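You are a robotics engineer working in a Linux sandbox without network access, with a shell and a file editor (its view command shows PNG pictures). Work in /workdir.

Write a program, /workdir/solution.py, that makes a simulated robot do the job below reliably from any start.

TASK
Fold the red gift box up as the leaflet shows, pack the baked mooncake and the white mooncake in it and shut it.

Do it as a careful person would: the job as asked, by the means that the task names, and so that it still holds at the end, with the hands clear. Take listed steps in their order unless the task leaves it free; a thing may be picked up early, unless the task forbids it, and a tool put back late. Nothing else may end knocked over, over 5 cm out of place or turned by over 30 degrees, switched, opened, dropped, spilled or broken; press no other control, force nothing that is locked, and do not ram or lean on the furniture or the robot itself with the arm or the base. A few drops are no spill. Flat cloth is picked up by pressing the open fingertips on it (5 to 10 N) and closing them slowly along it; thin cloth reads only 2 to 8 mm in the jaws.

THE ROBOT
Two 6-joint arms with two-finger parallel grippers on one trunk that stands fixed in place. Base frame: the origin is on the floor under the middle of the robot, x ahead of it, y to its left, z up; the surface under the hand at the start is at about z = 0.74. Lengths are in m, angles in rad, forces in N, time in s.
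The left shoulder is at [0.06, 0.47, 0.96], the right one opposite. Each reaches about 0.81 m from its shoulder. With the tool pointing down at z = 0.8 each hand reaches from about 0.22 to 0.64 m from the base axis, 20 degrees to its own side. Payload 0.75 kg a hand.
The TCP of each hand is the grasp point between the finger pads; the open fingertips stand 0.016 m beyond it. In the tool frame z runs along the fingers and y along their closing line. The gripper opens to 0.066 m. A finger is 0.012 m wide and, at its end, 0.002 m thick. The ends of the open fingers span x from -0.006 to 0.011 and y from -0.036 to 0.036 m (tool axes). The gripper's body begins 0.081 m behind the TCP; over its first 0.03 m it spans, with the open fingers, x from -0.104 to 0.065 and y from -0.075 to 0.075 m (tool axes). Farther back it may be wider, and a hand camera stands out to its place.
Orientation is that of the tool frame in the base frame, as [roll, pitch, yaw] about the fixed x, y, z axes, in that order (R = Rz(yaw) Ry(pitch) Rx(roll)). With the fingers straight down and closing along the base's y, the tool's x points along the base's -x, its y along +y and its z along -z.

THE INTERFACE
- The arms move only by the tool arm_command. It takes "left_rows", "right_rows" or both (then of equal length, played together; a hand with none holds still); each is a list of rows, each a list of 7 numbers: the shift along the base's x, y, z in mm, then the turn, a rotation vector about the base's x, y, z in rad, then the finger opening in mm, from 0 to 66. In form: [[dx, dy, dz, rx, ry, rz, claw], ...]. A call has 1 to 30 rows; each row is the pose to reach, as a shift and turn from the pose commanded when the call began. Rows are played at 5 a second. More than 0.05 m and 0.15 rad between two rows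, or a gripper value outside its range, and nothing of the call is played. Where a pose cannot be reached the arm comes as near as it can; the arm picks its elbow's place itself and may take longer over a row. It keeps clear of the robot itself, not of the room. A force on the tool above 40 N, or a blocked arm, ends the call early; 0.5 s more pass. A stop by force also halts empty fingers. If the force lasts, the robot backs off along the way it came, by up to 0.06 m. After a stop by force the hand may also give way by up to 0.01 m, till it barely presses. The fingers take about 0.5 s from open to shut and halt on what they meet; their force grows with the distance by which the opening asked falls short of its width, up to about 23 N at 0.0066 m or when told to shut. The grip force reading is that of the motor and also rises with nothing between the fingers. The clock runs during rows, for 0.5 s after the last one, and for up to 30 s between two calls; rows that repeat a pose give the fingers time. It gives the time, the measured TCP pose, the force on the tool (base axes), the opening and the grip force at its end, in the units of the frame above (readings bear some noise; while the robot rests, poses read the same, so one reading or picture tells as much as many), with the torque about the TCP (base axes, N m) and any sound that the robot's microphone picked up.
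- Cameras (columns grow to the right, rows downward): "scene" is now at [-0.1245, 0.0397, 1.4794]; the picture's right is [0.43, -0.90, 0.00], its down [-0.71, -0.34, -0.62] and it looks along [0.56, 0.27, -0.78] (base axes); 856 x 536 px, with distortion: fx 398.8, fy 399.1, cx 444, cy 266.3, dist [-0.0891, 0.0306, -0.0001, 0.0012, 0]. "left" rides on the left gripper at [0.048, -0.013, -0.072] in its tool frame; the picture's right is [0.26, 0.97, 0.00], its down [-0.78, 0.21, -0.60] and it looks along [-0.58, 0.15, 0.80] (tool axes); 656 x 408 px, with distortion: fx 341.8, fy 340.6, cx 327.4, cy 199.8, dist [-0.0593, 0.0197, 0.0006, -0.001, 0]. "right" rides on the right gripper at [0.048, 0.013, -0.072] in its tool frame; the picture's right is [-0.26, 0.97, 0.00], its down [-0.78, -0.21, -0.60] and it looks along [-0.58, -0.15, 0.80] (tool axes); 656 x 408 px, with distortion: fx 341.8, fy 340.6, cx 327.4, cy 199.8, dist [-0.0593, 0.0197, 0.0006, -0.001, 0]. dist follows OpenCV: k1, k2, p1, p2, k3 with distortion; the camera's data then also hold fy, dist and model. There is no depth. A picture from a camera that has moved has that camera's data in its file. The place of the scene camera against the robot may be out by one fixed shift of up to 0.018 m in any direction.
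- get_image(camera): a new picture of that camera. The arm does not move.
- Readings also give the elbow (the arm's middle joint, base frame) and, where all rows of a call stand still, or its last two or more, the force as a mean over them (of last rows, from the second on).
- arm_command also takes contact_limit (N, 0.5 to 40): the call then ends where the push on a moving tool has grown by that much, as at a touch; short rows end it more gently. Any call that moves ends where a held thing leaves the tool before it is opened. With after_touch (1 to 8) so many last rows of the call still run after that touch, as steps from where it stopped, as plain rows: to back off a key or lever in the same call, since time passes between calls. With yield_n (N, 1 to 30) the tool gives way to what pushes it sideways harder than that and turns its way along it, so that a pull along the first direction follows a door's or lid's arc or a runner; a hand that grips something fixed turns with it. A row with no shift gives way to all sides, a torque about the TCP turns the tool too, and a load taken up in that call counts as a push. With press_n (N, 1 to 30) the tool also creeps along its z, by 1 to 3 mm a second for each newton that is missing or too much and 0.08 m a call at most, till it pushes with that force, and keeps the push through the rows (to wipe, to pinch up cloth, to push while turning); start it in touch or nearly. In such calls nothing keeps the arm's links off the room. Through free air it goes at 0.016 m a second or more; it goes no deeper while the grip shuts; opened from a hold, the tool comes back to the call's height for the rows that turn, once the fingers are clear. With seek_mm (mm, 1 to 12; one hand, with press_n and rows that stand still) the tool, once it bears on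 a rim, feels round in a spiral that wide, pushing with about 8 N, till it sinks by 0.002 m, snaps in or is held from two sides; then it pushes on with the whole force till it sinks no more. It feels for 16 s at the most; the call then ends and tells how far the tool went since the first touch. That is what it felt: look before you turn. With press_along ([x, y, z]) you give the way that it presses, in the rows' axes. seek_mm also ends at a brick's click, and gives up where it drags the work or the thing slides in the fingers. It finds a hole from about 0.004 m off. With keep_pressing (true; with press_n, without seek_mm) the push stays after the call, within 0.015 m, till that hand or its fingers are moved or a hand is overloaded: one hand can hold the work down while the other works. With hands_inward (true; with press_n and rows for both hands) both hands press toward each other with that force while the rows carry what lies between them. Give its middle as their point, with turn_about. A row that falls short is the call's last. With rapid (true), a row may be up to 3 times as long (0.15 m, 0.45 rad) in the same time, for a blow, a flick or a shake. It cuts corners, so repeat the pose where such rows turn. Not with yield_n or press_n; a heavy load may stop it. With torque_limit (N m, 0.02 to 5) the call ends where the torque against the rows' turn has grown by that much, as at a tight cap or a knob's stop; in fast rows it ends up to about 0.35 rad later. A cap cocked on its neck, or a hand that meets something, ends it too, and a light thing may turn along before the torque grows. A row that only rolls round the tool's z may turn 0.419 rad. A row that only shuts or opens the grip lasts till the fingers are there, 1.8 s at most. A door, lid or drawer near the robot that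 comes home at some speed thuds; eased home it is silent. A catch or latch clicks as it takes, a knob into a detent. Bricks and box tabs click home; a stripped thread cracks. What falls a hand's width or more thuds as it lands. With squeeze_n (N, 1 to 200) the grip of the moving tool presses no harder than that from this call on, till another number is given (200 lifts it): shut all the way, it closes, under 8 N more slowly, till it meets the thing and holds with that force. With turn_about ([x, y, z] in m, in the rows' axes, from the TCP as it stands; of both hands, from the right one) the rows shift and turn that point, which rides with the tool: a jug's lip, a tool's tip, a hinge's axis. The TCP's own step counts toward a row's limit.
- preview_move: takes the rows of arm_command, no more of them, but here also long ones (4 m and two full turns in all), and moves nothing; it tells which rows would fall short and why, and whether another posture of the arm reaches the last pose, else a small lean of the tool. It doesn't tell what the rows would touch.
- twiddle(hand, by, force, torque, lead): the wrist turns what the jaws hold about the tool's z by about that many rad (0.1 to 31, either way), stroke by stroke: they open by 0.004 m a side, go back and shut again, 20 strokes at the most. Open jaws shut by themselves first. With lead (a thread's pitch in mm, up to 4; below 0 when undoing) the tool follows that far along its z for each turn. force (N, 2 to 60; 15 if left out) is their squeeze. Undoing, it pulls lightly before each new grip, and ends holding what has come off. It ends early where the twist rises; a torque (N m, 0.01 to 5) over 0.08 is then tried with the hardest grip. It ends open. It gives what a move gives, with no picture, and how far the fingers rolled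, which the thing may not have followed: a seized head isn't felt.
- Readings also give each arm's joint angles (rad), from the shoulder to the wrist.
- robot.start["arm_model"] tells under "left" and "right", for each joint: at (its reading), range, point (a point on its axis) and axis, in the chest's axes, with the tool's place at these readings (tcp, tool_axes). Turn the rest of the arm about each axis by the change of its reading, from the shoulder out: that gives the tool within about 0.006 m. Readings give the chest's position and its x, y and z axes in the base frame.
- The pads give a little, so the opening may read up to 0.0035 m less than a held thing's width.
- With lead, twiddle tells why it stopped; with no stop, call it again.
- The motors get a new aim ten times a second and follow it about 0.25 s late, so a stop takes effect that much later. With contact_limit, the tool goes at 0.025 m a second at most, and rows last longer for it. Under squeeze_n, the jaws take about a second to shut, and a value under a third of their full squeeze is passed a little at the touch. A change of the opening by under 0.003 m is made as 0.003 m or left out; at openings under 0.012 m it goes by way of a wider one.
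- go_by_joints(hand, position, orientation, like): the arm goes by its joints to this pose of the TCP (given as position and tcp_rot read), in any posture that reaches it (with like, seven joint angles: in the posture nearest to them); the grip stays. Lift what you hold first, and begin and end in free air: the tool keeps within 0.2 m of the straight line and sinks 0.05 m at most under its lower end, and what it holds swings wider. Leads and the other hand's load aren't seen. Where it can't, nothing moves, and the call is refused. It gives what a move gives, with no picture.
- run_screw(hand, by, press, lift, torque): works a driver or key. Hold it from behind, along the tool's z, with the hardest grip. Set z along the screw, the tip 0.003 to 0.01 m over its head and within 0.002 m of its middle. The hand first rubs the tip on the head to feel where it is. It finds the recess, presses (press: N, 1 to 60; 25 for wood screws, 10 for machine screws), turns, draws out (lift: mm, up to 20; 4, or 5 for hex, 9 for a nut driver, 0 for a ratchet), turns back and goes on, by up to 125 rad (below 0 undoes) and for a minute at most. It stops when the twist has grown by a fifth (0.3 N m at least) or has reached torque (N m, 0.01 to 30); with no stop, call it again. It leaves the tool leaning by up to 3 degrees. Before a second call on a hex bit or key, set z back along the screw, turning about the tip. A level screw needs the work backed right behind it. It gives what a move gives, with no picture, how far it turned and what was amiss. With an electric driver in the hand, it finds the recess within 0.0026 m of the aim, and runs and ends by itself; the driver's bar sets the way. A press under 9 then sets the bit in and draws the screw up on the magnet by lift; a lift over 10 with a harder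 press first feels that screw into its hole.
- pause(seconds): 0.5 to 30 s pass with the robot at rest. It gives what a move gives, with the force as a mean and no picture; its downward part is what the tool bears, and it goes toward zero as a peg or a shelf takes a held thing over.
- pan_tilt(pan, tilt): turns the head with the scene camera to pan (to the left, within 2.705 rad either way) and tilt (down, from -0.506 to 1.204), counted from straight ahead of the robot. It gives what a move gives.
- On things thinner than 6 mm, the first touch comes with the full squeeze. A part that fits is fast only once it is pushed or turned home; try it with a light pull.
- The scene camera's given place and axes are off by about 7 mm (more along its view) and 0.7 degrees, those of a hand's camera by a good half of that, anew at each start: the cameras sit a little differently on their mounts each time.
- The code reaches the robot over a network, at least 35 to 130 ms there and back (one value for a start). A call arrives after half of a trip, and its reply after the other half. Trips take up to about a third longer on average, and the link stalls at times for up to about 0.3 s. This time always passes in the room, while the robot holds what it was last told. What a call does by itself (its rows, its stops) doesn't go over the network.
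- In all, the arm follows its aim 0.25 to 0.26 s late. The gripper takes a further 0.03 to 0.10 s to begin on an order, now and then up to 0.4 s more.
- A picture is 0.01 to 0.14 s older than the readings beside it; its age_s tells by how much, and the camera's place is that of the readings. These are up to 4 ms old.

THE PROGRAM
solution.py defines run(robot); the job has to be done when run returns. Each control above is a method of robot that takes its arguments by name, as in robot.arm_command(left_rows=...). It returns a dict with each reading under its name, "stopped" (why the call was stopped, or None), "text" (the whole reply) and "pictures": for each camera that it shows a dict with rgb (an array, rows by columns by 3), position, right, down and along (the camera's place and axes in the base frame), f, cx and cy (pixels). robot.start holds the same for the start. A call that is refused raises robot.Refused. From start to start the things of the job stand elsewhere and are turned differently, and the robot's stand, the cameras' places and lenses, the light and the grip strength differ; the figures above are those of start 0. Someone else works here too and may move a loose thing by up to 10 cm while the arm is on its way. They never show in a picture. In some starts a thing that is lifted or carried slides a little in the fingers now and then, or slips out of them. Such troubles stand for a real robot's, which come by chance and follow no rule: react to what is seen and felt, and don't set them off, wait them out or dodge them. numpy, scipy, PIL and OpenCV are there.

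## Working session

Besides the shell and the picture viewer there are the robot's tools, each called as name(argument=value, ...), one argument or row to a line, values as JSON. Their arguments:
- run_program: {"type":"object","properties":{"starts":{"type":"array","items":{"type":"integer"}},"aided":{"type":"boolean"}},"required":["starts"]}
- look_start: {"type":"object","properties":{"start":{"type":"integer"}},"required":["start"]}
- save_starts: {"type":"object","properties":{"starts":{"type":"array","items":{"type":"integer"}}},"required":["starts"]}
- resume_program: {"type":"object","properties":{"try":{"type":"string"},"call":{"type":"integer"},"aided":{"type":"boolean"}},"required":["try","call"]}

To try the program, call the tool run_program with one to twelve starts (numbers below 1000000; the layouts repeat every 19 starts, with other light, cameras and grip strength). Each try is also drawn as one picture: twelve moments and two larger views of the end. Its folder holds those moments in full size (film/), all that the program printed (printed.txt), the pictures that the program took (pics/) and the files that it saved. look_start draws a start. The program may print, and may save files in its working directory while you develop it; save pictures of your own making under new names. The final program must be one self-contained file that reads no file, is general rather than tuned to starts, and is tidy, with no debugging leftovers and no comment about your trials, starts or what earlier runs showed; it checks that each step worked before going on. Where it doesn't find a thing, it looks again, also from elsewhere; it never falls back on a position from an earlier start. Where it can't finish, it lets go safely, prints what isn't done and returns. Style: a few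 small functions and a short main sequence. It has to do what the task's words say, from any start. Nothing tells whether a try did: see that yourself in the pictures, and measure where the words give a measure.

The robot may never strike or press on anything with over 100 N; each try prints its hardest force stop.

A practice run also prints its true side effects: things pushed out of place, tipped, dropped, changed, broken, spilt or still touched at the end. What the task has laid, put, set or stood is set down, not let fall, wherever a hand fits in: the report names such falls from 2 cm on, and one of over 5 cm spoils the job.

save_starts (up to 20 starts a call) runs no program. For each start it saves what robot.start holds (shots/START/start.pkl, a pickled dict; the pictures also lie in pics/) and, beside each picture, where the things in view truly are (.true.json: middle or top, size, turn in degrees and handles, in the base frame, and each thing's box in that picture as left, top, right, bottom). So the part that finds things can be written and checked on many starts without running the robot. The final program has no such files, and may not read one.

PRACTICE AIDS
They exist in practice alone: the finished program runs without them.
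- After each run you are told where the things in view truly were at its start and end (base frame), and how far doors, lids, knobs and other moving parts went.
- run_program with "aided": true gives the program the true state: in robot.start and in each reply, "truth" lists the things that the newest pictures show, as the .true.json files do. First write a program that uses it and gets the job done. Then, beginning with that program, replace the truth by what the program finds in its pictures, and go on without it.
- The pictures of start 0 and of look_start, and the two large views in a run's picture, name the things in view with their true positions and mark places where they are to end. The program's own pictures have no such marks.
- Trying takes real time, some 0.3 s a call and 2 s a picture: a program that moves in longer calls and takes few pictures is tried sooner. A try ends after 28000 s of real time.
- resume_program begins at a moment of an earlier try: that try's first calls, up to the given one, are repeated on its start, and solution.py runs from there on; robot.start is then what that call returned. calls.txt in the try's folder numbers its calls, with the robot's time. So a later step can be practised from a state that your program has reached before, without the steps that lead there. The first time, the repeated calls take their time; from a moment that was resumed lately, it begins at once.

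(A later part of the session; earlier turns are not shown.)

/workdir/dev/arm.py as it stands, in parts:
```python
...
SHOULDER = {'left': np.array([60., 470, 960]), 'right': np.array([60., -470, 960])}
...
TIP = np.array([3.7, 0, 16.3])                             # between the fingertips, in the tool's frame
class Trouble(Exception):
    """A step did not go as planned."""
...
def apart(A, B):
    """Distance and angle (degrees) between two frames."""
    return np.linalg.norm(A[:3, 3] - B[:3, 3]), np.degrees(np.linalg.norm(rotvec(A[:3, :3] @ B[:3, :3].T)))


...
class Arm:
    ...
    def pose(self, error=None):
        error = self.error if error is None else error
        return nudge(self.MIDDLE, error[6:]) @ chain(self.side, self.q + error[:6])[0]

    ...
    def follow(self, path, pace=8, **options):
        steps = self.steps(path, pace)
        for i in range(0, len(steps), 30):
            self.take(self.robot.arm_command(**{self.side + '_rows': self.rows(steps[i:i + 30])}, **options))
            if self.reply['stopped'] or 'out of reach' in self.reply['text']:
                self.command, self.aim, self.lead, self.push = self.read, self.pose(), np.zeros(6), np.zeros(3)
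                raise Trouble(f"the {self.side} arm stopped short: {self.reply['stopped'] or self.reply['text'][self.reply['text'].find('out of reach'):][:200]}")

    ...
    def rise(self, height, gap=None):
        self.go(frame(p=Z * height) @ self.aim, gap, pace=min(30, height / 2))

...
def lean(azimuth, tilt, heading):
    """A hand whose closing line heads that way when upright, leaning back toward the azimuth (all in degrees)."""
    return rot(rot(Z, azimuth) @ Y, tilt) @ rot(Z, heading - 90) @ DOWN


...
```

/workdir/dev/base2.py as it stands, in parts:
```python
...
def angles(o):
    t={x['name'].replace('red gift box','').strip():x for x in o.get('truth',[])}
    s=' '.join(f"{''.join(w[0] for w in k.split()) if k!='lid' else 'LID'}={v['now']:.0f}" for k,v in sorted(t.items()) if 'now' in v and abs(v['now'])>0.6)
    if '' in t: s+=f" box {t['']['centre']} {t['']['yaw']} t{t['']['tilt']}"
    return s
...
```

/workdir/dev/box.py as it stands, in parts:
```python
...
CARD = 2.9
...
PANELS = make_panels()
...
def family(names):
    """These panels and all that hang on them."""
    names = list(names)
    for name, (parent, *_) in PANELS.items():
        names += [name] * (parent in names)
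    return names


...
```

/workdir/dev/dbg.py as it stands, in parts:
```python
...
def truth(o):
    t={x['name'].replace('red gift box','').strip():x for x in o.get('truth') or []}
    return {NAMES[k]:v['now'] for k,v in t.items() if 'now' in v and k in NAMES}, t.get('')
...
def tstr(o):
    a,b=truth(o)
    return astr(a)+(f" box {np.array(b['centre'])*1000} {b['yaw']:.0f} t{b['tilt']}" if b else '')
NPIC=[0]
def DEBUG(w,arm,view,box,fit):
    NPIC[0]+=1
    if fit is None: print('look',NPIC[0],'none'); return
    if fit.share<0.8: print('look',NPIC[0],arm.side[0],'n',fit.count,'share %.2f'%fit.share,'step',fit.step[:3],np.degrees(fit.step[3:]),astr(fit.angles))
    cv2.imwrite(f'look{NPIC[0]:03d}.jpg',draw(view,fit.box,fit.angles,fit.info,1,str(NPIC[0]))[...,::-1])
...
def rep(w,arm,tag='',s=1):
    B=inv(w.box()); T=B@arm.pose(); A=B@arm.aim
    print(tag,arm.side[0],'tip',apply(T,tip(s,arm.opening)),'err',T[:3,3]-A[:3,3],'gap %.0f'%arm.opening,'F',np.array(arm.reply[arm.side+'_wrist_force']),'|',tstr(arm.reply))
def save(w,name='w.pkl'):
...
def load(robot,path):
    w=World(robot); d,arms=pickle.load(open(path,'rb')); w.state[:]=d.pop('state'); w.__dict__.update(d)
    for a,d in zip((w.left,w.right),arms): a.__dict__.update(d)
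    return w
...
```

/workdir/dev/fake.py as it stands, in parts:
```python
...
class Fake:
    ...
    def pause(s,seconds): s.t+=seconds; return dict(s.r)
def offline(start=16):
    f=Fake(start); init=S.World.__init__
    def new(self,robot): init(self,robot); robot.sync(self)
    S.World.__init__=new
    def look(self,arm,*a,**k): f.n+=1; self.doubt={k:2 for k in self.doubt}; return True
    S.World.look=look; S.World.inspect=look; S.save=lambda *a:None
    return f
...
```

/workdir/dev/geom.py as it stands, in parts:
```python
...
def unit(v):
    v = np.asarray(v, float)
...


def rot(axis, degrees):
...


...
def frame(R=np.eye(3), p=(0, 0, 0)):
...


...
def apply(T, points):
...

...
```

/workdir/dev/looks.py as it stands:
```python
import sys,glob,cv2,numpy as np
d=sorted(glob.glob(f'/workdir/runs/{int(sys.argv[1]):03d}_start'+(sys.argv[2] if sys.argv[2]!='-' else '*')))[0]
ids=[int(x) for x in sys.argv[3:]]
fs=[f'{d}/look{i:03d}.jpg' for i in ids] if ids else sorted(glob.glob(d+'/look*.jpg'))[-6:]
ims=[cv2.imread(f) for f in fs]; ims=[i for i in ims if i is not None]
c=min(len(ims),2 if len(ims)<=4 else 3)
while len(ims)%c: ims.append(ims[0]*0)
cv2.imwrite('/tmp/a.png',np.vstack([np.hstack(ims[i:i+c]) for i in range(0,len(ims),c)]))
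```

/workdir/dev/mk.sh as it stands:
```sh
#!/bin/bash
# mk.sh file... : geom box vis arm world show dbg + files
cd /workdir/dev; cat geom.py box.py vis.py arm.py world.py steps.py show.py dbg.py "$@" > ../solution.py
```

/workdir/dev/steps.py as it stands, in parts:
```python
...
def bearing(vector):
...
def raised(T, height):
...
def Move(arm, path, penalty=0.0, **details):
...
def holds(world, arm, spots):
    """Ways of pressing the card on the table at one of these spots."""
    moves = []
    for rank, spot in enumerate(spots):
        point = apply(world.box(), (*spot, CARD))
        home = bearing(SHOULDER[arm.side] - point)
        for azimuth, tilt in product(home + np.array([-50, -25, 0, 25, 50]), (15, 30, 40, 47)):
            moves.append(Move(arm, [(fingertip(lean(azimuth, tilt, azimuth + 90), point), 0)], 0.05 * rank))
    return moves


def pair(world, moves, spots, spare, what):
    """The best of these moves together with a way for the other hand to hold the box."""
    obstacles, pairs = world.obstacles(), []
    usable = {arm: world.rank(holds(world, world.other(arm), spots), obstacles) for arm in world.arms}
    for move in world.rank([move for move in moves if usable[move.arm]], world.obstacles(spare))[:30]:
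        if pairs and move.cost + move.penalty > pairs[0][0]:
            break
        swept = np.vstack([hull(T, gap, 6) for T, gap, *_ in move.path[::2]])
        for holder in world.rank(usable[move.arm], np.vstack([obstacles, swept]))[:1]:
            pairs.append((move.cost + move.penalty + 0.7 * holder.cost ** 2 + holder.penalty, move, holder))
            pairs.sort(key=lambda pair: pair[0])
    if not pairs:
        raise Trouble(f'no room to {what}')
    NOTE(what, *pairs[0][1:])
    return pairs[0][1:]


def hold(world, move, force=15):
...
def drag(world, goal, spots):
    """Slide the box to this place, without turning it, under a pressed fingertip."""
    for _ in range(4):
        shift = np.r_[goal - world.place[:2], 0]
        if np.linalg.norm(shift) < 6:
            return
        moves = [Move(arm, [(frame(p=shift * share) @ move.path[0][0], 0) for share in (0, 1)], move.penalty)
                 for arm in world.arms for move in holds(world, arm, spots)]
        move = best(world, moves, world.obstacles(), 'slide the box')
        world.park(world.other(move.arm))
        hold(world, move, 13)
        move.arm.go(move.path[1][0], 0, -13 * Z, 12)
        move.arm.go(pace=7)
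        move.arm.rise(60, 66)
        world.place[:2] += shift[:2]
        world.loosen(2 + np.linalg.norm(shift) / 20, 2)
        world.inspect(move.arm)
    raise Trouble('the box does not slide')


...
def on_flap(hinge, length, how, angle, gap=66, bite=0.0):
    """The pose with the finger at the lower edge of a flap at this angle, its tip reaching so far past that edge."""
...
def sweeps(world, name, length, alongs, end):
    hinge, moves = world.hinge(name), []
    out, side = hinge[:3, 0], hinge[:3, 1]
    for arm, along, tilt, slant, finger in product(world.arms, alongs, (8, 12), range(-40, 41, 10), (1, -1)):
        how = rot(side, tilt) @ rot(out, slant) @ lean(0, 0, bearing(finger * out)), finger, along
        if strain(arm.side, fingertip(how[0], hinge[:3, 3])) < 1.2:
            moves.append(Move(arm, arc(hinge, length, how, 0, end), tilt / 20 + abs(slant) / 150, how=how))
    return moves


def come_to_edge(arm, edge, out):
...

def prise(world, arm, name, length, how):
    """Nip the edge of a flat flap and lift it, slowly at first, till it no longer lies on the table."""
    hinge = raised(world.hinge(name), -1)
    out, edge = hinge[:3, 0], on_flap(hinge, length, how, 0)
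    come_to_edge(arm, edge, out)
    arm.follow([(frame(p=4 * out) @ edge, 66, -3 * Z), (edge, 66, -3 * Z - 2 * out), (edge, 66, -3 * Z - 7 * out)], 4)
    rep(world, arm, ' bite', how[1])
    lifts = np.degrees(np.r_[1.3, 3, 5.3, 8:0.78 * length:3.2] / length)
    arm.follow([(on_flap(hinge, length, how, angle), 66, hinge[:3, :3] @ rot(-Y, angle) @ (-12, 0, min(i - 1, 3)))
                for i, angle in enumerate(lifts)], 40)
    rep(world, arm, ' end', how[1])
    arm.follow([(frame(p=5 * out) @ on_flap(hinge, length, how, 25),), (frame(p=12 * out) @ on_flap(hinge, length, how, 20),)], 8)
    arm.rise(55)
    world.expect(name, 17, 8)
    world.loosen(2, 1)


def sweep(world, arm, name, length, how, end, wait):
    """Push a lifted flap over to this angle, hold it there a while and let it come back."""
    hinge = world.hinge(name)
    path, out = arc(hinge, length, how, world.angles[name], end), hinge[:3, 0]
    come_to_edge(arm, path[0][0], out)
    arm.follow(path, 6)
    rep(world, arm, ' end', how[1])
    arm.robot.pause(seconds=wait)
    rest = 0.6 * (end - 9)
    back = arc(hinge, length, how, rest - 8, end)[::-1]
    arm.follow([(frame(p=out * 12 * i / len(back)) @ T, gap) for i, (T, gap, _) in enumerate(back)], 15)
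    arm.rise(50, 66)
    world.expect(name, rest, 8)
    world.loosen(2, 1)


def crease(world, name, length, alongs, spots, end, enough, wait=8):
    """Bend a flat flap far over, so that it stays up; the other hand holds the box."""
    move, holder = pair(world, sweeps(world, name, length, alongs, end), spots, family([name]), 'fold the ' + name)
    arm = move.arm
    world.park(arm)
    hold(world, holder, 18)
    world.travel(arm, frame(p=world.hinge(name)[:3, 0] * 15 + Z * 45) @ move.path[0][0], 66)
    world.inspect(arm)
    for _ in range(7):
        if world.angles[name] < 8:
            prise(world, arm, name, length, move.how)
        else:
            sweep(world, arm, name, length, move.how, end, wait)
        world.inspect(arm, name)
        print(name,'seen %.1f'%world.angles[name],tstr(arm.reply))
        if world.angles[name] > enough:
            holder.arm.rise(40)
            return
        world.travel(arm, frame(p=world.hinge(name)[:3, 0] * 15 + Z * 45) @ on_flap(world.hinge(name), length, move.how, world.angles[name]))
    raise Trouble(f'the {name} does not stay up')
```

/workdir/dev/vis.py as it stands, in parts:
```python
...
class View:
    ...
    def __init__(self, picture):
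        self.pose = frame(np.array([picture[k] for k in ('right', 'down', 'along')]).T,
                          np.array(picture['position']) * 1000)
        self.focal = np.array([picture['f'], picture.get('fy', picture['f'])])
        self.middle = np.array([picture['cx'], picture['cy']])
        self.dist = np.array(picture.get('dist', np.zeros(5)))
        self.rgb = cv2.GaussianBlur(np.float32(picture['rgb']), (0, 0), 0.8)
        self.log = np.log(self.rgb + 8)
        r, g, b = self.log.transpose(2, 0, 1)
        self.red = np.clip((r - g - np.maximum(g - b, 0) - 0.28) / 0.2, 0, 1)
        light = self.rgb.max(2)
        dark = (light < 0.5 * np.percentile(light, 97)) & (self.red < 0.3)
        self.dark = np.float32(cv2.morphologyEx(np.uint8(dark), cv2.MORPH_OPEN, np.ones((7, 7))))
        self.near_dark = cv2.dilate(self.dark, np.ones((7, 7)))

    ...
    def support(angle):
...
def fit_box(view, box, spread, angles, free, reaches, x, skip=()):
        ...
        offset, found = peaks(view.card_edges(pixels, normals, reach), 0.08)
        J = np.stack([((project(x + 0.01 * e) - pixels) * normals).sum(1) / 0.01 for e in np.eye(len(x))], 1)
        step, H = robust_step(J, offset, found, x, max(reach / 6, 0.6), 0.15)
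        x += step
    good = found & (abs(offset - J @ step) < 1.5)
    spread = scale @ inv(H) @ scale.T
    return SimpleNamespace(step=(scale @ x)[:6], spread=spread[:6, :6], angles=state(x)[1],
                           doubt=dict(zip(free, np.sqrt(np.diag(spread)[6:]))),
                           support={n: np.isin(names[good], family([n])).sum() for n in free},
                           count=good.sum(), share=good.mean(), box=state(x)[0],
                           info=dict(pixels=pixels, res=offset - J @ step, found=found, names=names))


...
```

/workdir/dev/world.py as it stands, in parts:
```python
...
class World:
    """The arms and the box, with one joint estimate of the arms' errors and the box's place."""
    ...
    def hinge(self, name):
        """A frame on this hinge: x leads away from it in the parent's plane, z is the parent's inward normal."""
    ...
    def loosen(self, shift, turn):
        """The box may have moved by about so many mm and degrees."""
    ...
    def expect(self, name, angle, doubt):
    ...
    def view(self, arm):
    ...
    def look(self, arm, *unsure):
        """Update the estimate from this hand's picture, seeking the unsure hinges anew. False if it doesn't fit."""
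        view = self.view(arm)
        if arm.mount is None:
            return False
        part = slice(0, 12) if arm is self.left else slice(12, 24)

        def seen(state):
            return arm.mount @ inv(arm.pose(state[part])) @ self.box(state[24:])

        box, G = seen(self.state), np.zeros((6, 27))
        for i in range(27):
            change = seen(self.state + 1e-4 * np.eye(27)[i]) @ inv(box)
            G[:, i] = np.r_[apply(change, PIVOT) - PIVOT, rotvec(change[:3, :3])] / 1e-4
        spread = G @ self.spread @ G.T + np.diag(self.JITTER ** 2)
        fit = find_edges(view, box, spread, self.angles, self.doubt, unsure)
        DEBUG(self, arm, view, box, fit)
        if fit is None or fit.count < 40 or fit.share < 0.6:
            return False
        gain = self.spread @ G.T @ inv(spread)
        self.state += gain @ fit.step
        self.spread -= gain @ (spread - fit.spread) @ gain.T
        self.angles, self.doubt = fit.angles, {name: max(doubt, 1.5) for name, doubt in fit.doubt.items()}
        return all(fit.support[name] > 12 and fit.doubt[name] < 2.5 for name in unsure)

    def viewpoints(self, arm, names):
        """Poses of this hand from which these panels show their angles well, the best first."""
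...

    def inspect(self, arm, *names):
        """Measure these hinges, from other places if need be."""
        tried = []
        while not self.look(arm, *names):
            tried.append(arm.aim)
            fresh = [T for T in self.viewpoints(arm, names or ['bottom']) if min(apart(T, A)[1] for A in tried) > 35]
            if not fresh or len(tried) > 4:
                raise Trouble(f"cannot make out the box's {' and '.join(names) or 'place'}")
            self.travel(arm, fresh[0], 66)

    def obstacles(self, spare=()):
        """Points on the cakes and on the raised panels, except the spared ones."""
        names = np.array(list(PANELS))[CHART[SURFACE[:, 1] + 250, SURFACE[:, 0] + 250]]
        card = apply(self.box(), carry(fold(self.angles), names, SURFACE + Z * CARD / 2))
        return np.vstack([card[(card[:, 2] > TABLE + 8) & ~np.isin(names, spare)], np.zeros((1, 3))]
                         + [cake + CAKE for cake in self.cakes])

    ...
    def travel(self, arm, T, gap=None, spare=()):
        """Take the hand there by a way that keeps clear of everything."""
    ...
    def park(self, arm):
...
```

View /tmp/a.png

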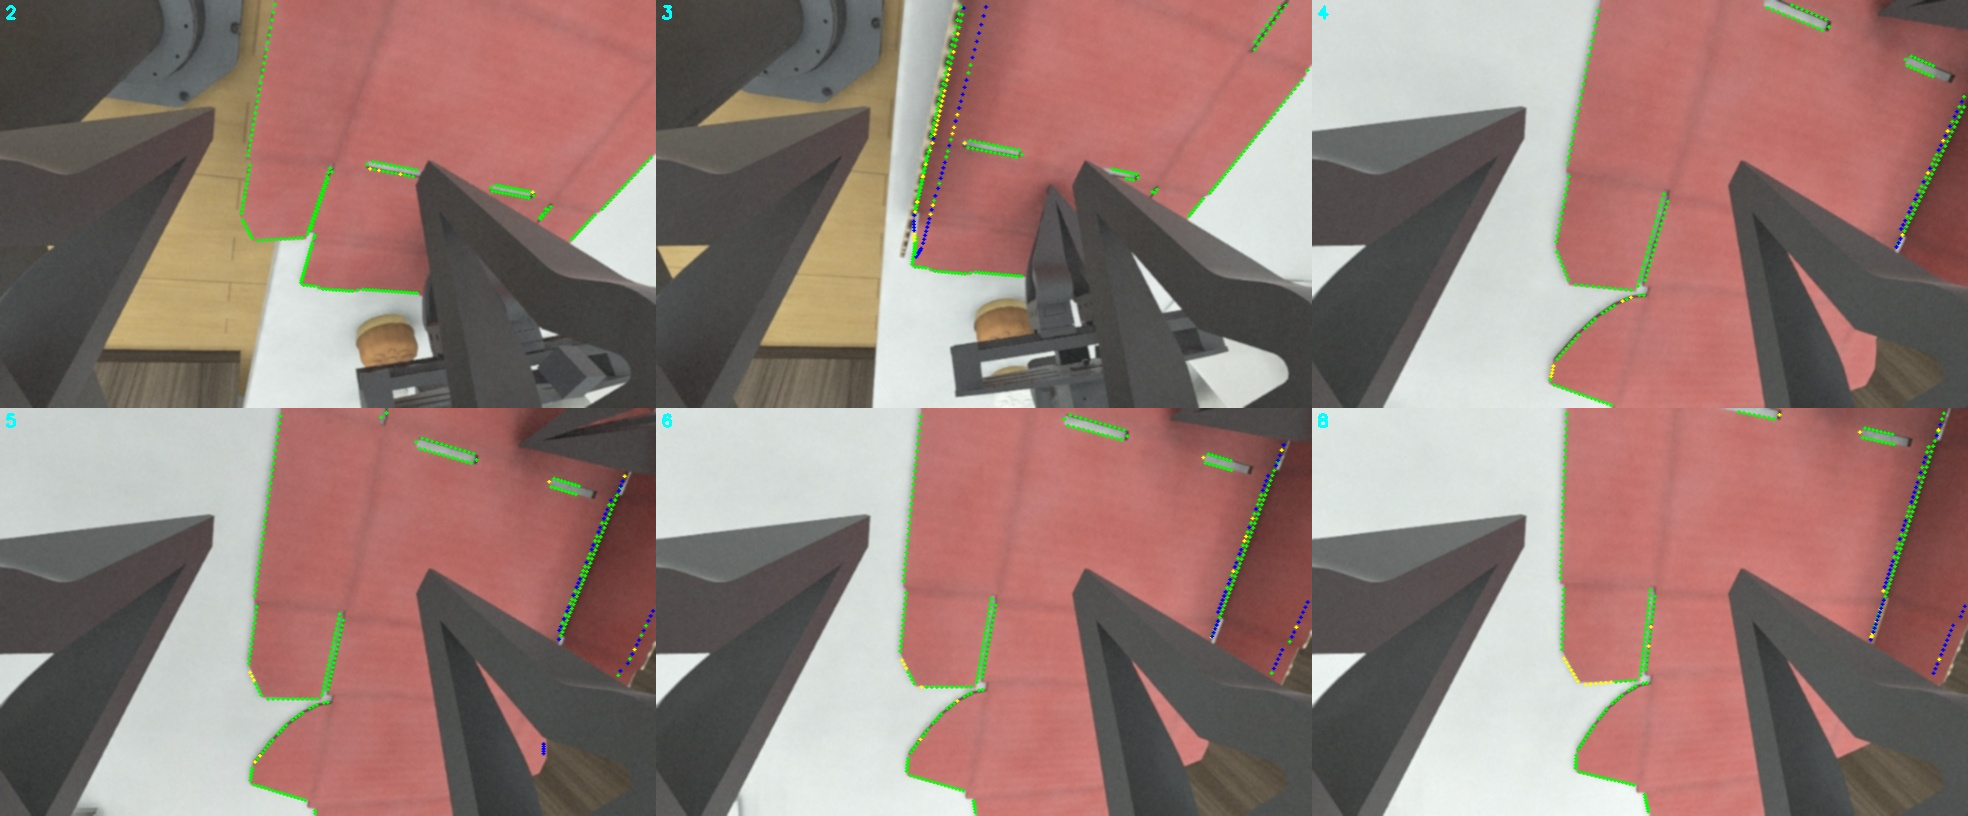

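```bash
cd /workdir/dev; python3 - <<'E'
s=open('steps.py').read()
a=s.index("def prise("); b=s.index("def sweep(")
s=s[:a]+'''def prise(world, arm, name, length, how):
    """Nip the edge of a flat flap and lift it, following the fingertip as it is read, till the flap stays off the table."""
    hinge, (R, finger, along) = raised(world.hinge(name), -1), how
    out, edge = hinge[:3, 0], on_flap(hinge, length, how, 0)
    nip = 10 + 3 * unit((edge[:3, 3] - SHOULDER[arm.side]) * (1, 1, 0)) @ -out
    come_to_edge(arm, edge, out)
    arm.follow([(frame(p=4 * out) @ edge, 66, -3 * Z), (edge, 66, -3 * Z - 2 * out), (edge, 66, -3 * Z - 0.6 * nip * out)], 4)
    first, angle, extra = arm.pose()[:3, 3], 0.0, 0.0
    rep(world, arm, ' bite', how[1])
    for step in (4, 6, 7, 7, 7, 7, 7, 7, 7, 7):
        goal = angle + np.degrees(step / length)
        arm.follow([(on_flap(hinge, length, (R, finger, along), goal), 66, extra * Z - nip * out)], 2.5)
        inward, aside, height = (arm.pose()[:3, 3] - first) @ hinge[:3, :3]
        angle = np.degrees(np.arcsin(np.clip(height / length, 0, 1)))
        print('   ',np.array([goal,angle,inward+length*(1-np.cos(np.radians(angle))),aside,extra]),truth(arm.reply)[0].get(name),np.array(arm.reply[arm.side+'_wrist_force'])@hinge[:3,:3],truth(arm.reply)[1]['yaw'] if truth(arm.reply)[1] else '')
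        extra = np.clip(extra + 0.3 * np.radians(goal - angle) * length, 0, 7)
        if angle > 33:
            break
    arm.follow([(frame(p=6 * out) @ on_flap(hinge, length, how, 25),), (frame(p=12 * out) @ on_flap(hinge, length, how, 20),)], 8)
    arm.rise(55)
    world.expect(name, 0.54 * max(angle - 10, 0), 4)
    world.loosen(3, 1.5)


'''+s[b:]
a=s.index("    for _ in range(7):")
s=s[:a]+'''    for _ in range(4):
        if world.angles[name] < 8:
            prise(world, arm, name, length, move.how)
            world.look(arm)
            print(name,'seen %.1f'%world.angles[name],tstr(arm.reply))
        sweep(world, arm, name, length, move.how, end, wait)
        world.inspect(arm, name)
        print(name,'seen %.1f'%world.angles[name],tstr(arm.reply))
        if world.angles[name] > enough:
            holder.arm.rise(40)
            return
        world.travel(arm, frame(p=world.hinge(name)[:3, 0] * 15 + Z * 45) @ on_flap(world.hinge(name), length, move.how, world.angles[name]))
        world.look(arm)
    raise Trouble(f'the {name} does not stay up')
'''
s=s.replace("""            pairs.append((move.cost + move.penalty + 0.7 * holder.cost ** 2 + holder.penalty, move, holder))
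""","""            lever = abs(np.cross(holder.point - move.point, move.line)[2]) if hasattr(move, 'line') else 0
            pairs.append((move.cost + move.penalty + 0.7 * holder.cost ** 2 + holder.penalty + lever / 100, move, holder))
""")
s=s.replace("azimuth + 90), point), 0)], 0.05 * rank))","azimuth + 90), point), 0)], 0.05 * rank, point=point))")
s=s.replace("tilt / 20 + abs(slant) / 150, how=how))","tilt / 20 + abs(slant) / 150, how=how,\n                              point=apply(hinge, along * Y), line=out))")
open('steps.py','w').write(s)
s=open('vis.py').read()
s=s.replace("support={n: np.isin(names[good], family([n])).sum() for n in free},","support={n: np.where(good, 1, -2)[np.isin(names, family([n]))].sum() for n in free},")
open('vis.py','w').write(s)
s=open('world.py').read()
a=s.index("    def inspect(self"); b=s.index("    def obstacles(self")
s=s[:a]+'''    def inspect(self, arm, *names):
        """Find the box's place and measure these hinges, from several places if need be."""
        if not names and self.look(arm):
            return
        tried = []
        for T in self.viewpoints(arm, names or ['bottom']):
            if len(tried) < 4 and all(apart(T, A)[1] > 35 for A in tried):
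                tried.append(T)
                self.travel(arm, T, 66)
                if self.look(arm, *names):
                    return
        raise Trouble(f"cannot make out the box's {' and '.join(names) or 'place'}")

'''+s[b:]
s=s.replace('''        DEBUG(self, arm, view, box, fit)
        if fit is None or fit.count < 40 or fit.share < 0.6:
            return False
''','''        DEBUG(self, arm, view, box, fit, spread, unsure)
        if fit is None or fit.count < 40 or fit.share < 0.6 or any(fit.support[n] < 12 or fit.doubt[n] > 2.5 for n in unsure):
            return False
''').replace("        return all(fit.support[name] > 12 and fit.doubt[name] < 2.5 for name in unsure)\n","        return True\n")
open('world.py','w').write(s)
s=open('dbg.py').read()
s=s.replace("def DEBUG(w,arm,view,box,fit):\n    NPIC[0]+=1\n","""def DEBUG(w,arm,view,box,fit,spread=None,unsure=()):
    NPIC[0]+=1
    pickle.dump((view.picture,box,spread,dict(w.angles),dict(w.doubt),unsure,truth(arm.reply)[0]),open(f'look{NPIC[0]:03d}.pkl','wb'))
""")
open('dbg.py','w').write(s)
s=open('vis.py').read()
s=s.replace("        self.focal =","        self.picture = picture\n        self.focal =")
open('vis.py','w').write(s)
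E
cat > e24.py <<'E'
def run(robot):
    w=load(robot,'/workdir/runs/043_start16/w.pkl'); a=w.left; b=w.right
    try:
        for sign,mark,wait in ((1,'+',4),(-1,'-',8)):
            crease(w,'side'+mark,50.5,(-20,0,20),[(0,-20),(0,-36)],141,62,wait)
    finally: save(w)
E
./mk.sh x2.py e24.py; python3 fake.py | cut -c1-150 | grep -v "^    "
```

```text
  plan fold the side+ | l cost 0.60 tilt 31 az 75 cam -87 | r cost 0.68 tilt 40 az -146 cam 34
 bite l tip [123.3 -23.4  -1.2] err [-8.3 -3.  -2.6] gap 66 F [0.  1.  0.2] | 
side+ seen 14.3 
 end l tip [ 43.6 -19.4  18.3] err [ -8.5   0.6 -10.9] gap 24 F [0.  1.  0.2] | 
side+ seen 79.2 
  plan fold the side- | l cost 0.69 tilt 13 az 127 cam 87 | r cost 0.79 tilt 30 az -96 cam 84
 bite l tip [-124.8   20.6   -2.5] err [ 7.2  0.8 -2.5] gap 66 F [0.  1.  0.2] | 
side- seen 16.9 
 end l tip [-48.5  20.9  23.9] err [ 4.   0.9 -4. ] gap 24 F [0.  1.  0.2] | 
side- seen 79.2 
sim 102.19999999999999 calls 47 cpu 2.4293391704559326
```

resume_program(
  try="043_start16",
  call=258,
  aided=true,
)

```text
start 16: the program ran to its end; ended at 412 s after 97 calls; force stops 0; side effects: none; picture: runs/046_start16/film.png
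truly, at the start (base frame, m): red gift box middle [0.441, 0.205, 0.741], turned -12.0 degrees; baked mooncake middle [0.414, -0.09, 0.755], turned -27.0 degrees; red gift box inside top [0.441, 0.207, 0.743], turned -12.0 degrees; white mooncake middle [0.461, -0.22, 0.755], turned -89.0 degrees; red gift box left front ear middle [0.32, 0.152, 0.741], turned to -0.0 degrees (shut 90.0, open 0.0); red gift box left side middle [0.336, 0.228, 0.741], turned to -0.0 degrees (shut 90.0, open 0.0); red gift box front wall middle [0.425, 0.13, 0.741], turned to -0.0 degrees (shut 90.0, open 0.0); red gift box wall top middle [0.419, 0.102, 0.741], turned to -0.0 degrees (shut 90.0, open 0.0); red gift box inner wall middle [0.413, 0.074, 0.741], turned to -0.0 degrees (shut 90.0, open 0.0); red gift box left back ear middle [0.353, 0.303, 0.741], turned to 0.0 degrees (shut 90.0, open 0.0); red gift box back wall middle [0.457, 0.281, 0.741], turned to -0.0 degrees (shut 90.0, open 0.0); red gift box left lid wing middle [0.381, 0.373, 0.741], turned to 0.0 degrees (shut 90.0, open 0.0); red gift box right front ear middle [0.529, 0.107, 0.741], turned to -0.0 degrees (shut 90.0, open 0.0); red gift box right side middle [0.546, 0.183, 0.741], turned to -0.0 degrees (shut 90.0, open 0.0); red gift box lid middle [0.473, 0.351, 0.741], turned to -0.0 degrees (shut 90.0, open 0.0); red gift box right back ear middle [0.562, 0.258, 0.741], turned to 0.0 degrees (shut 90.0, open 0.0)
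truly, at the end (base frame, m): red gift box middle [0.393, 0.131, 0.741], turned 1.0 degrees; red gift box inside top [0.393, 0.132, 0.743], turned 1.0 degrees; red gift box right side middle [0.48, 0.133, 0.767], turned to 78.2 degrees (shut 90.0, open 0.0); red gift box front wall middle [0.395, 0.053, 0.742], turned to 0.0 degrees (shut 90.0, open 0.0); red gift box left side middle [0.307, 0.128, 0.767], turned to 79.7 degrees (shut 90.0, open 0.0); red gift box back wall middle [0.391, 0.208, 0.742], turned to 0.0 degrees (shut 90.0, open 0.0); red gift box left front ear middle [0.308, 0.051, 0.766], turned to -1.2 degrees (shut 90.0, open 0.0); red gift box wall top middle [0.396, 0.024, 0.742], turned to -0.0 degrees (shut 90.0, open 0.0); red gift box right front ear middle [0.482, 0.055, 0.766], turned to -1.1 degrees (shut 90.0, open 0.0); red gift box right back ear middle [0.478, 0.21, 0.766], turned to -1.1 degrees (shut 90.0, open 0.0); red gift box left back ear middle [0.304, 0.205, 0.766], turned to -1.2 degrees (shut 90.0, open 0.0); red gift box inner wall middle [0.396, -0.004, 0.742], turned to -0.0 degrees (shut 90.0, open 0.0); red gift box lid middle [0.389, 0.28, 0.742], turned to -0.0 degrees (shut 90.0, open 0.0); red gift box right lid wing middle [0.483, 0.285, 0.742], turned to 0.1 degrees (shut 90.0, open 0.0); red gift box left lid wing middle [0.294, 0.28, 0.742], turned to 0.1 degrees (shut 90.0, open 0.0); red gift box lid flap middle [0.387, 0.347, 0.742], turned to 0.1 degrees (shut 90.0, open 0.0)
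truly, parts that move: red gift box left front ear turns from 90 (shut) to 0 (open) degrees: -0 at the start, -2.3 to 0.2 on the way, -1.2 at the end; red gift box left side turns from 90 (shut) to 0 (open) degrees: -0 at the start, -0 to 135.6 on the way, 79.7 at the end; red gift box front wall turns from 90 (shut) to 0 (open) degrees: -0 at the start, -0 to -0 on the way, 0 at the end; red gift box wall top turns from 90 (shut) to 0 (open) degrees: -0 at the start, -0 to -0 on the way, -0 at the end; red gift box inner wall turns from 90 (shut) to 0 (open) degrees: -0 at the start, -0 to -0 on the way, -0 at the end; red gift box left back ear turns from 90 (shut) to 0 (open) degrees: 0 at the start, -2.3 to 0.2 on the way, -1.2 at the end; red gift box back wall turns from 90 (shut) to 0 (open) degrees: -0 at the start, -0 to 0.1 on the way, 0 at the end; red gift box left lid wing turns from 90 (shut) to 0 (open) degrees: 0 at the start, 0 to 0.1 on the way, 0.1 at the end
3  0. ] 0.2 [12.8 -3.3 -2.4] -2.0
    [ 7.4  1.2 -3.4  1.2  1. ] 0.6 [10.6 -2.9 -5.1] -2.0
    [ 9.1  3.1 -4.1  2.   2.7] 2.3 [ 9.5 -2.2 -4.7] -1.0
    [11.   5.1 -3.9  2.4  4.3] 4.3 [ 7.2 -0.4 -4.3] -1.0
    [13.   8.7 -3.2  2.1  5.8] 6.9 [11.1 -1.9 -5.4] -1.0
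    [16.6 14.4 -9.8 -7.2  7. ] 0.1 [ 7.8 -4.2 -4. ] -1.0
    [22.4 19.5 -9.7 -7.1  7. ] 0.1 [ 8.3 -3.7 -4.2] -1.0
    [27.5 25.5 -9.5 -5.9  7. ] 0.1 [ 7.5 -4.  -3.8] -1.0
    [33.4 30.8 -9.  -5.   7. ] 0.1 [ 9.1 -4.2 -3.7] -1.0
    [38.8 36.4 -8.9 -6.2  7. ] 0.1 [ 7.  -4.5 -2.6] -1.0
side+ seen 3.3  box [402. 131. 741.] -1 t0
 end l tip [ 47.9 -19.2  26.6] err [-4.5  0.8 -2.8] gap 24 F [1.  0.  2.6] | side+=3 box [398. 133. 741.] 0 t0
side+ seen 1.9 side+=3 box [399. 133. 741.] 0 t0
 bite l tip [133.2 -18.4   3. ] err [1.  1.6 1.1] gap 66 F [ 7.4 -2.7 -0.3] | side+=3 box [399. 133. 741.] 0 t0
    [ 4.5  0.8 -2.   0.5  0. ] 3.1 [ 7.7 -1.8 -2.5] 1.0
    [ 7.6  3.4 -2.1  0.6  1. ] 5.6 [11.5 -4.6 -4.2] 1.0
    [11.3  6.3 -2.7  1.2  2.1] 8.7 [ 8.  -1.4 -4.3] 1.0
    [14.2  9.6 -2.3  1.   3.4] 11.7 [ 7.9 -1.8 -4.6] 1.0
    [17.6 14.1 -2.3  1.3  4.7] 16.4 [11.4 -3.8 -4.9] 1.0
    [22.1 17.5 -2.2  1.5  5.6] 19.7 [10.5 -3.3 -5.7] 1.0
    [25.5 21.8 -2.2  1.1  6.8] 23.7 [10.8 -3.6 -5.6] 1.0
    [29.7 26.9 -1.6  0.8  7. ] 27.3 [10.7 -2.6 -5.6] 1.0
    [34.8 31.2 -1.7  1.   7. ] 31.8 [ 9.8 -3.5 -6.4] 1.0
    [39.2 36.6 -1.8  1.4  7. ] 37.1 [10.7 -2.8 -5.1] 1.0
side+ seen 13.1 side+=13 box [398. 134. 741.] 1 t0
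 end l tip [ 54.3 -17.8  30. ] err [1.6 2.2 0.4] gap 24 F [-0.3  1.   4.7] | side+=135 box [395. 135. 741.] 2 t0
side+ seen 78.5 side+=78 box [395. 135. 741.] 2 t0
  plan fold the side- | r cost 0.58 tilt 31 az -101 cam 97 | l cost 0.67 tilt 40 az 83 cam -97
 bite r tip [-130.4  -22.5   -0.6] err [ 1.6 -2.3 -2.3] gap 66 F [-5.8 -8.5  2.1] | side+=78 box [394. 128. 741.] 2 t0
    [ 4.5  1.8  0.2 -0.1  0. ] 1.9 [ 1.9 -4.7 -5.2] 2.0
    [ 8.6  6.  -0.1 -0.7  0.7] 5.6 [ 0.9 -3.3 -5.7] 2.0
    [13.9 10.5 -0.1 -0.4  1.4] 10.4 [ 3.9  0.4 -5.4] 2.0
    [18.4 14.4 -0.  -0.8  2.3] 14.4 [ 3.3  0.5 -5.8] 2.0
    [22.4 19.3  0.2 -1.   3.4] 19.0 [ 4.8  2.2 -6. ] 2.0
    [27.2 25.9  0.3 -0.9  4.2] 25.5 [ 3.8  2.6 -5. ] 2.0
    [33.8 36.1  1.1 -1.3  4.6] 35.0 [ 4.4  4.  -5.3] 2.0
side- seen 14.7 side+=78 side-=13 box [395. 128. 741.] 2 t0
 end r tip [-56.6 -18.   31.5] err [-4.1  2.   1.9] gap 24 F [-6.4 -6.5  4.8] | side+=78 side-=134 box [396. 128. 741.] 2 t0
side- seen 80.0 side+=78 side-=80 box [396. 128. 741.] 2 t0
```

```bash
cd /workdir; head -20 runs/046_start16/printed.txt; python3 dev/looks.py 46 - 
```

```text
  plan fold the side+ | l cost 0.60 tilt 31 az 75 cam -87 | r cost 0.68 tilt 40 az -146 cam 34
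 bite l tip [134.1 -19.3   2.8] err [2.  0.7 0.8] gap 66 F [ 9.  -3.3  0.6] |  box [404. 129. 741.] -2 t0
    [ 4.5  0.6 -2.8  0.3  0. ] 0.2 [12.8 -3.3 -2.4] -2.0
    [ 7.4  1.2 -3.4  1.2  1. ] 0.6 [10.6 -2.9 -5.1] -2.0
    [ 9.1  3.1 -4.1  2.   2.7] 2.3 [ 9.5 -2.2 -4.7] -1.0
    [11.   5.1 -3.9  2.4  4.3] 4.3 [ 7.2 -0.4 -4.3] -1.0
    [13.   8.7 -3.2  2.1  5.8] 6.9 [11.1 -1.9 -5.4] -1.0
    [16.6 14.4 -9.8 -7.2  7. ] 0.1 [ 7.8 -4.2 -4. ] -1.0
    [22.4 19.5 -9.7 -7.1  7. ] 0.1 [ 8.3 -3.7 -4.2] -1.0
    [27.5 25.5 -9.5 -5.9  7. ] 0.1 [ 7.5 -4.  -3.8] -1.0
    [33.4 30.8 -9.  -5.   7. ] 0.1 [ 9.1 -4.2 -3.7] -1.0
    [38.8 36.4 -8.9 -6.2  7. ] 0.1 [ 7.  -4.5 -2.6] -1.0
side+ seen 3.3  box [402. 131. 741.] -1 t0
 end l tip [ 47.9 -19.2  26.6] err [-4.5  0.8 -2.8] gap 24 F [1.  0.  2.6] | side+=3 box [398. 133. 741.] 0 t0
side+ seen 1.9 side+=3 box [399. 133. 741.] 0 t0
 bite l tip [133.2 -18.4   3. ] err [1.  1.6 1.1] gap 66 F [ 7.4 -2.7 -0.3] | side+=3 box [399. 133. 741.] 0 t0
    [ 4.5  0.8 -2.   0.5  0. ] 3.1 [ 7.7 -1.8 -2.5] 1.0
    [ 7.6  3.4 -2.1  0.6  1. ] 5.6 [11.5 -4.6 -4.2] 1.0
    [11.3  6.3 -2.7  1.2  2.1] 8.7 [ 8.  -1.4 -4.3] 1.0
    [14.2  9.6 -2.3  1.   3.4] 11.7 [ 7.9 -1.8 -4.6] 1.0
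```

View /tmp/a.png

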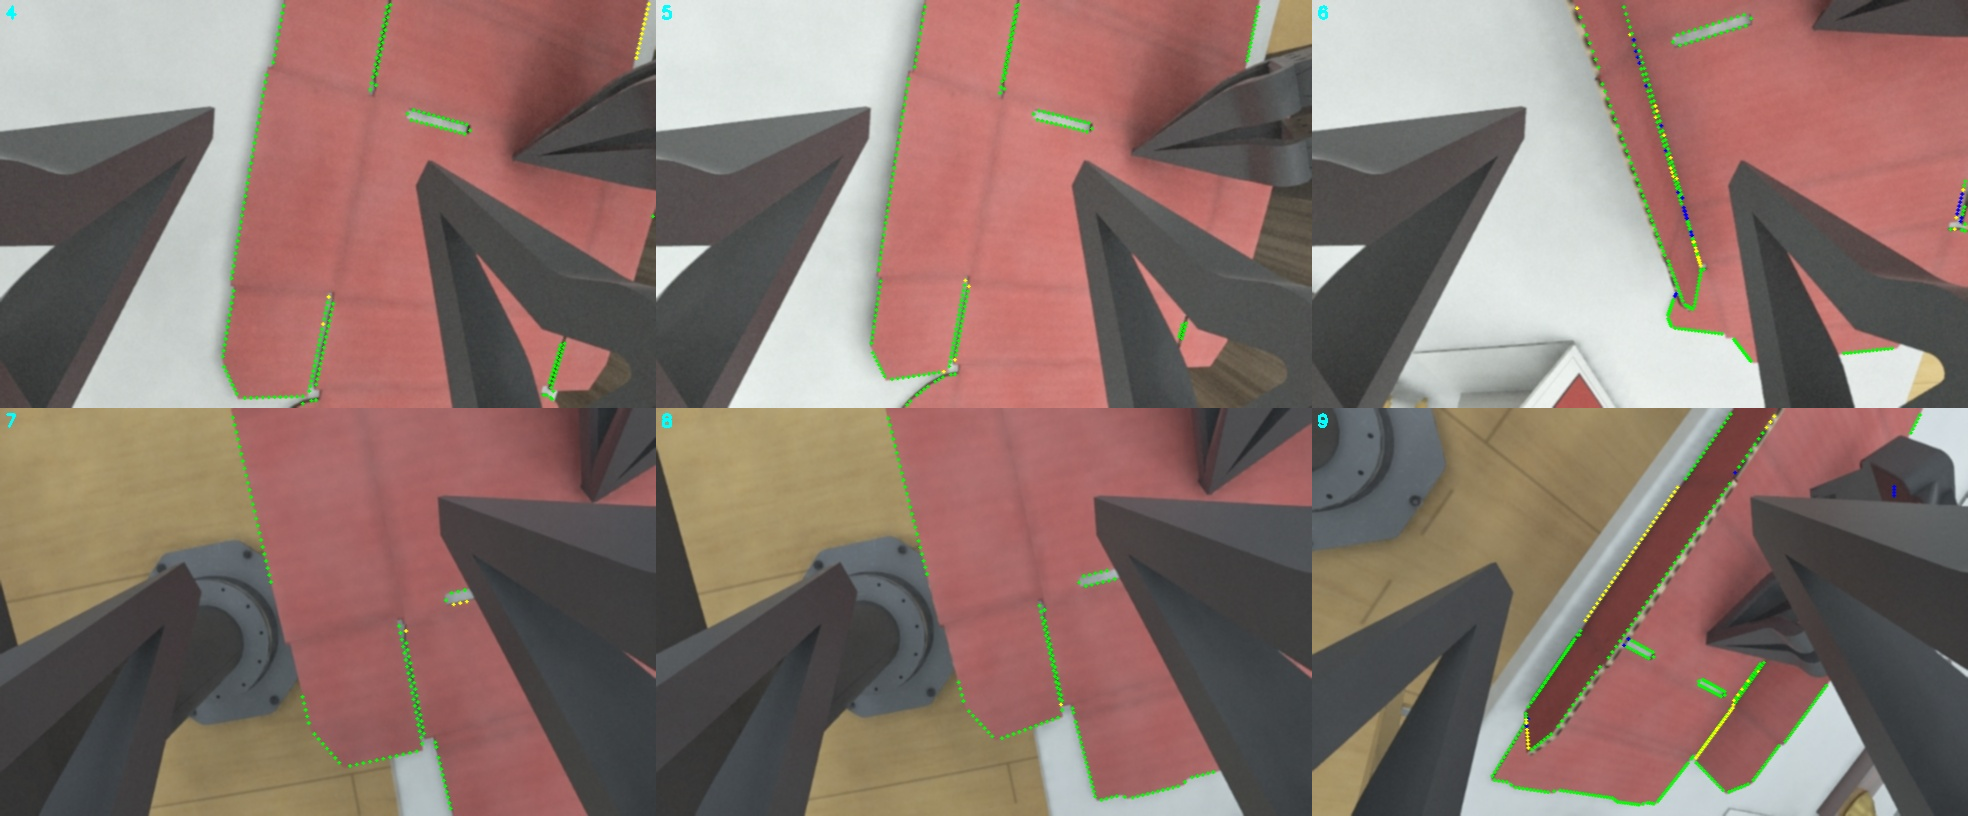

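```bash
cd /workdir/dev; python3 - <<'E'
s=open('steps.py').read()
s=s.replace('''    first, angle, extra = arm.pose()[:3, 3], 0.0, 0.0
    rep(world, arm, ' bite', how[1])
    for step in (4, 6, 7, 7, 7, 7, 7, 7, 7, 7):
''','''    first, angle, extra, slip = arm.pose()[:3, 3], 0.0, 0.0, [4]
    for step in (4, 6) + (7,) * int(length / 5):
''')
a=s.index("        inward, aside, height"); b=s.index("    arm.follow([(frame(p=6 * out)")
s=s[:a]+'''        outward, _, height = (arm.pose()[:3, 3] - first) @ hinge[:3, :3]
        angle = np.degrees(np.arcsin(np.clip(height / length, 0, 1)))
        slip.append(-outward - length * (1 - np.cos(np.radians(angle))))
        extra = np.clip(extra + 0.3 * np.radians(goal - angle) * length, 0, 7)
        if angle > 33 or slip[-1] > slip[-2] + 4.5:
            break
    print('   prise',name,'%.0f'%angle,np.array(slip[1:]),truth(arm.reply)[0].get(name))
'''+s[b:]
s=s.replace("(R, finger, along), goal)","how, goal)").replace("hinge, (R, finger, along) = raised(world.hinge(name), -1), how","hinge = raised(world.hinge(name), -1)")
s=s.replace('''    arm.follow([(frame(p=6 * out) @ on_flap(hinge, length, how, 25),), (frame(p=12 * out) @ on_flap(hinge, length, how, 20),)], 8)
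''','''    arm.follow([(frame(p=6 * out) @ on_flap(hinge, length, how, 25),), (frame(p=12 * out) @ on_flap(hinge, length, how, 20),)], 8)
''')
s=s.replace('''    for _ in range(4):
        if world.angles[name] < 8:
            prise(world, arm, name, length, move.how)
            world.look(arm)
            print(name,'seen %.1f'%world.angles[name],tstr(arm.reply))
        sweep(world, arm, name, length, move.how, end, wait)
        world.inspect(arm, name)
        print(name,'seen %.1f'%world.angles[name],tstr(arm.reply))
        if world.angles[name] > enough:
            holder.arm.rise(40)
            return
        world.travel(arm, frame(p=world.hinge(name)[:3, 0] * 15 + Z * 45) @ on_flap(world.hinge(name), length, move.how, world.angles[name]))
        world.look(arm)
''','''    for _ in range(10):
        if world.angles[name] < 7:
            prise(world, arm, name, length, move.how)
        else:
            sweep(world, arm, name, length, move.how, end, wait)
            world.inspect(arm, name)
            print(name,'seen %.1f'%world.angles[name],tstr(arm.reply))
            if world.angles[name] > enough:
                holder.arm.rise(40)
                return
            world.travel(arm, frame(p=world.hinge(name)[:3, 0] * 15 + Z * 45) @ on_flap(world.hinge(name), length, move.how, world.angles[name]))
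        world.look(arm)
''')
s+='''

def round_corner(hinge, axis, finger, angles):
    """The way of a hand along this axis with one finger behind the side and the other taking the ear round."""
    path, up = [], np.sign(hinge[2, 1]) * Y
    for angle in angles:
        line, middle = rot(-Y, angle / 2) @ X, rot(-Y, angle / 2) @ Z
        c, s = line[0], line[2]
        reach, clear = min(36, 32 / c), CARD / 2 + 10 * c + np.interp(angle, (-20, 0), (8, 0))
        across = hinge[:3, :3] @ line * finger
        across = unit(across - axis * (across @ axis))
        R = np.array([np.cross(across, axis), across, axis]).T
        centre = apply(hinge, (reach * s - clear * c) * middle + 24 * up)
        gap = np.clip(2 * (reach * c + clear * s) - 3, 0, 66)
        path.append((frame(R, centre + axis * 24 - R @ TIP), gap))
    return path


def fold_ear(world, name, end=165, wait=2):
    """Take an ear round and pinch it against its side, so that it stays turned in."""
    x, y = np.sign(PANELS[name][1]) * (-1, 1)
    spots = [(40 * x, 20 * y), (40 * x, -20 * y), (0, -30 * y), (45 * x, 62 * y)]
    for _ in range(4):
        hinge = world.hinge(name)
        angles = np.linspace(world.angles[name] - 15, end, 22)
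        moves = []
        for arm, finger, turn, tilt in product(world.arms, (1, -1), (-60, -30, 0, 30, 60), (0, 10, 18, 26)):
            axis = lean(bearing(SHOULDER[arm.side] - hinge[:3, 3]) + turn, tilt, 0)[:, 2]
            moves.append(Move(arm, round_corner(hinge, axis, finger, angles), 4 * (1 - abs(axis @ hinge[:3, 1])), how=(axis, finger)))
        move, holder = pair(world, moves, spots, [name, PANELS[name][0]], 'fold the ' + name)
        arm = move.arm
        world.park(arm)
        hold(world, holder, 15)
        world.travel(arm, raised(move.path[0][0], 50), 66)
        world.look(arm)
        path = round_corner(world.hinge(name), *move.how, angles)
        arm.follow([(raised(path[0][0], 40), 66), path[0]], 12)
        for i in range(0,22,4):
            arm.follow(path[i:i+4], 6, squeeze_n=10)
            print('   ',round(angles[min(i+3,21)]),round(arm.opening,1),round(arm.reply[arm.side+'_gripper_force']),tstr(arm.reply))
        world.robot.pause(seconds=wait)
        arm.follow(path[::-1][:12], 12, squeeze_n=200)
        arm.rise(45, 66)
        world.expect(name, 0.56 * (end - 9), 8)
        world.expect(PANELS[name][0], world.angles[PANELS[name][0]], 5)
        world.loosen(2, 1)
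        world.inspect(arm, name)
        holder.arm.rise(40)
        print(name,'seen %.1f'%world.angles[name],tstr(arm.reply))
        if world.angles[name] > 72:
            return
    raise Trouble(f'the {name} does not stay in')
'''
open('steps.py','w').write(s)
s=open('fake.py').read()
s=s.replace("S.World.inspect=look;","S.World.inspect=look; S.World.view=lambda *a:None;")
open('fake.py','w').write(s)
E
cat > e26.py <<'E'
def run(robot):
    w=load(robot,'/workdir/runs/046_start16/w.pkl'); a=w.left; b=w.right
    try:
        for name in ('fear+','fear-','bear+','bear-'):
            fold_ear(w,name)
    finally: save(w)
E
./mk.sh x2.py e26.py; python3 fake.py | cut -c1-150 | grep -v "^    "; tail -1 ../runs/046_start16/calls.txt
```

```text
  plan fold the fear+ | l cost 0.68 tilt 10 az 108 cam -171 | r cost 0.52 tilt 30 az -94 cam 86
fear+ seen 87.4 
  plan fold the fear- | r cost 0.74 tilt 26 az -145 cam 174 | l cost 0.17 tilt 15 az 90 cam -90
fear- seen 87.4 
  plan fold the bear+ | l cost 0.40 tilt 10 az 86 cam 175 | r cost 0.99 tilt 40 az -96 cam 84
bear+ seen 87.4 
  plan fold the bear- | l cost 0.27 tilt 18 az -170 cam -170 | r cost 0.99 tilt 40 az -96 cam 84
bear- seen 87.4 
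sim 125.60000000000005 calls 66 cpu 4.146642208099365
355 411.7 s arm_command
```

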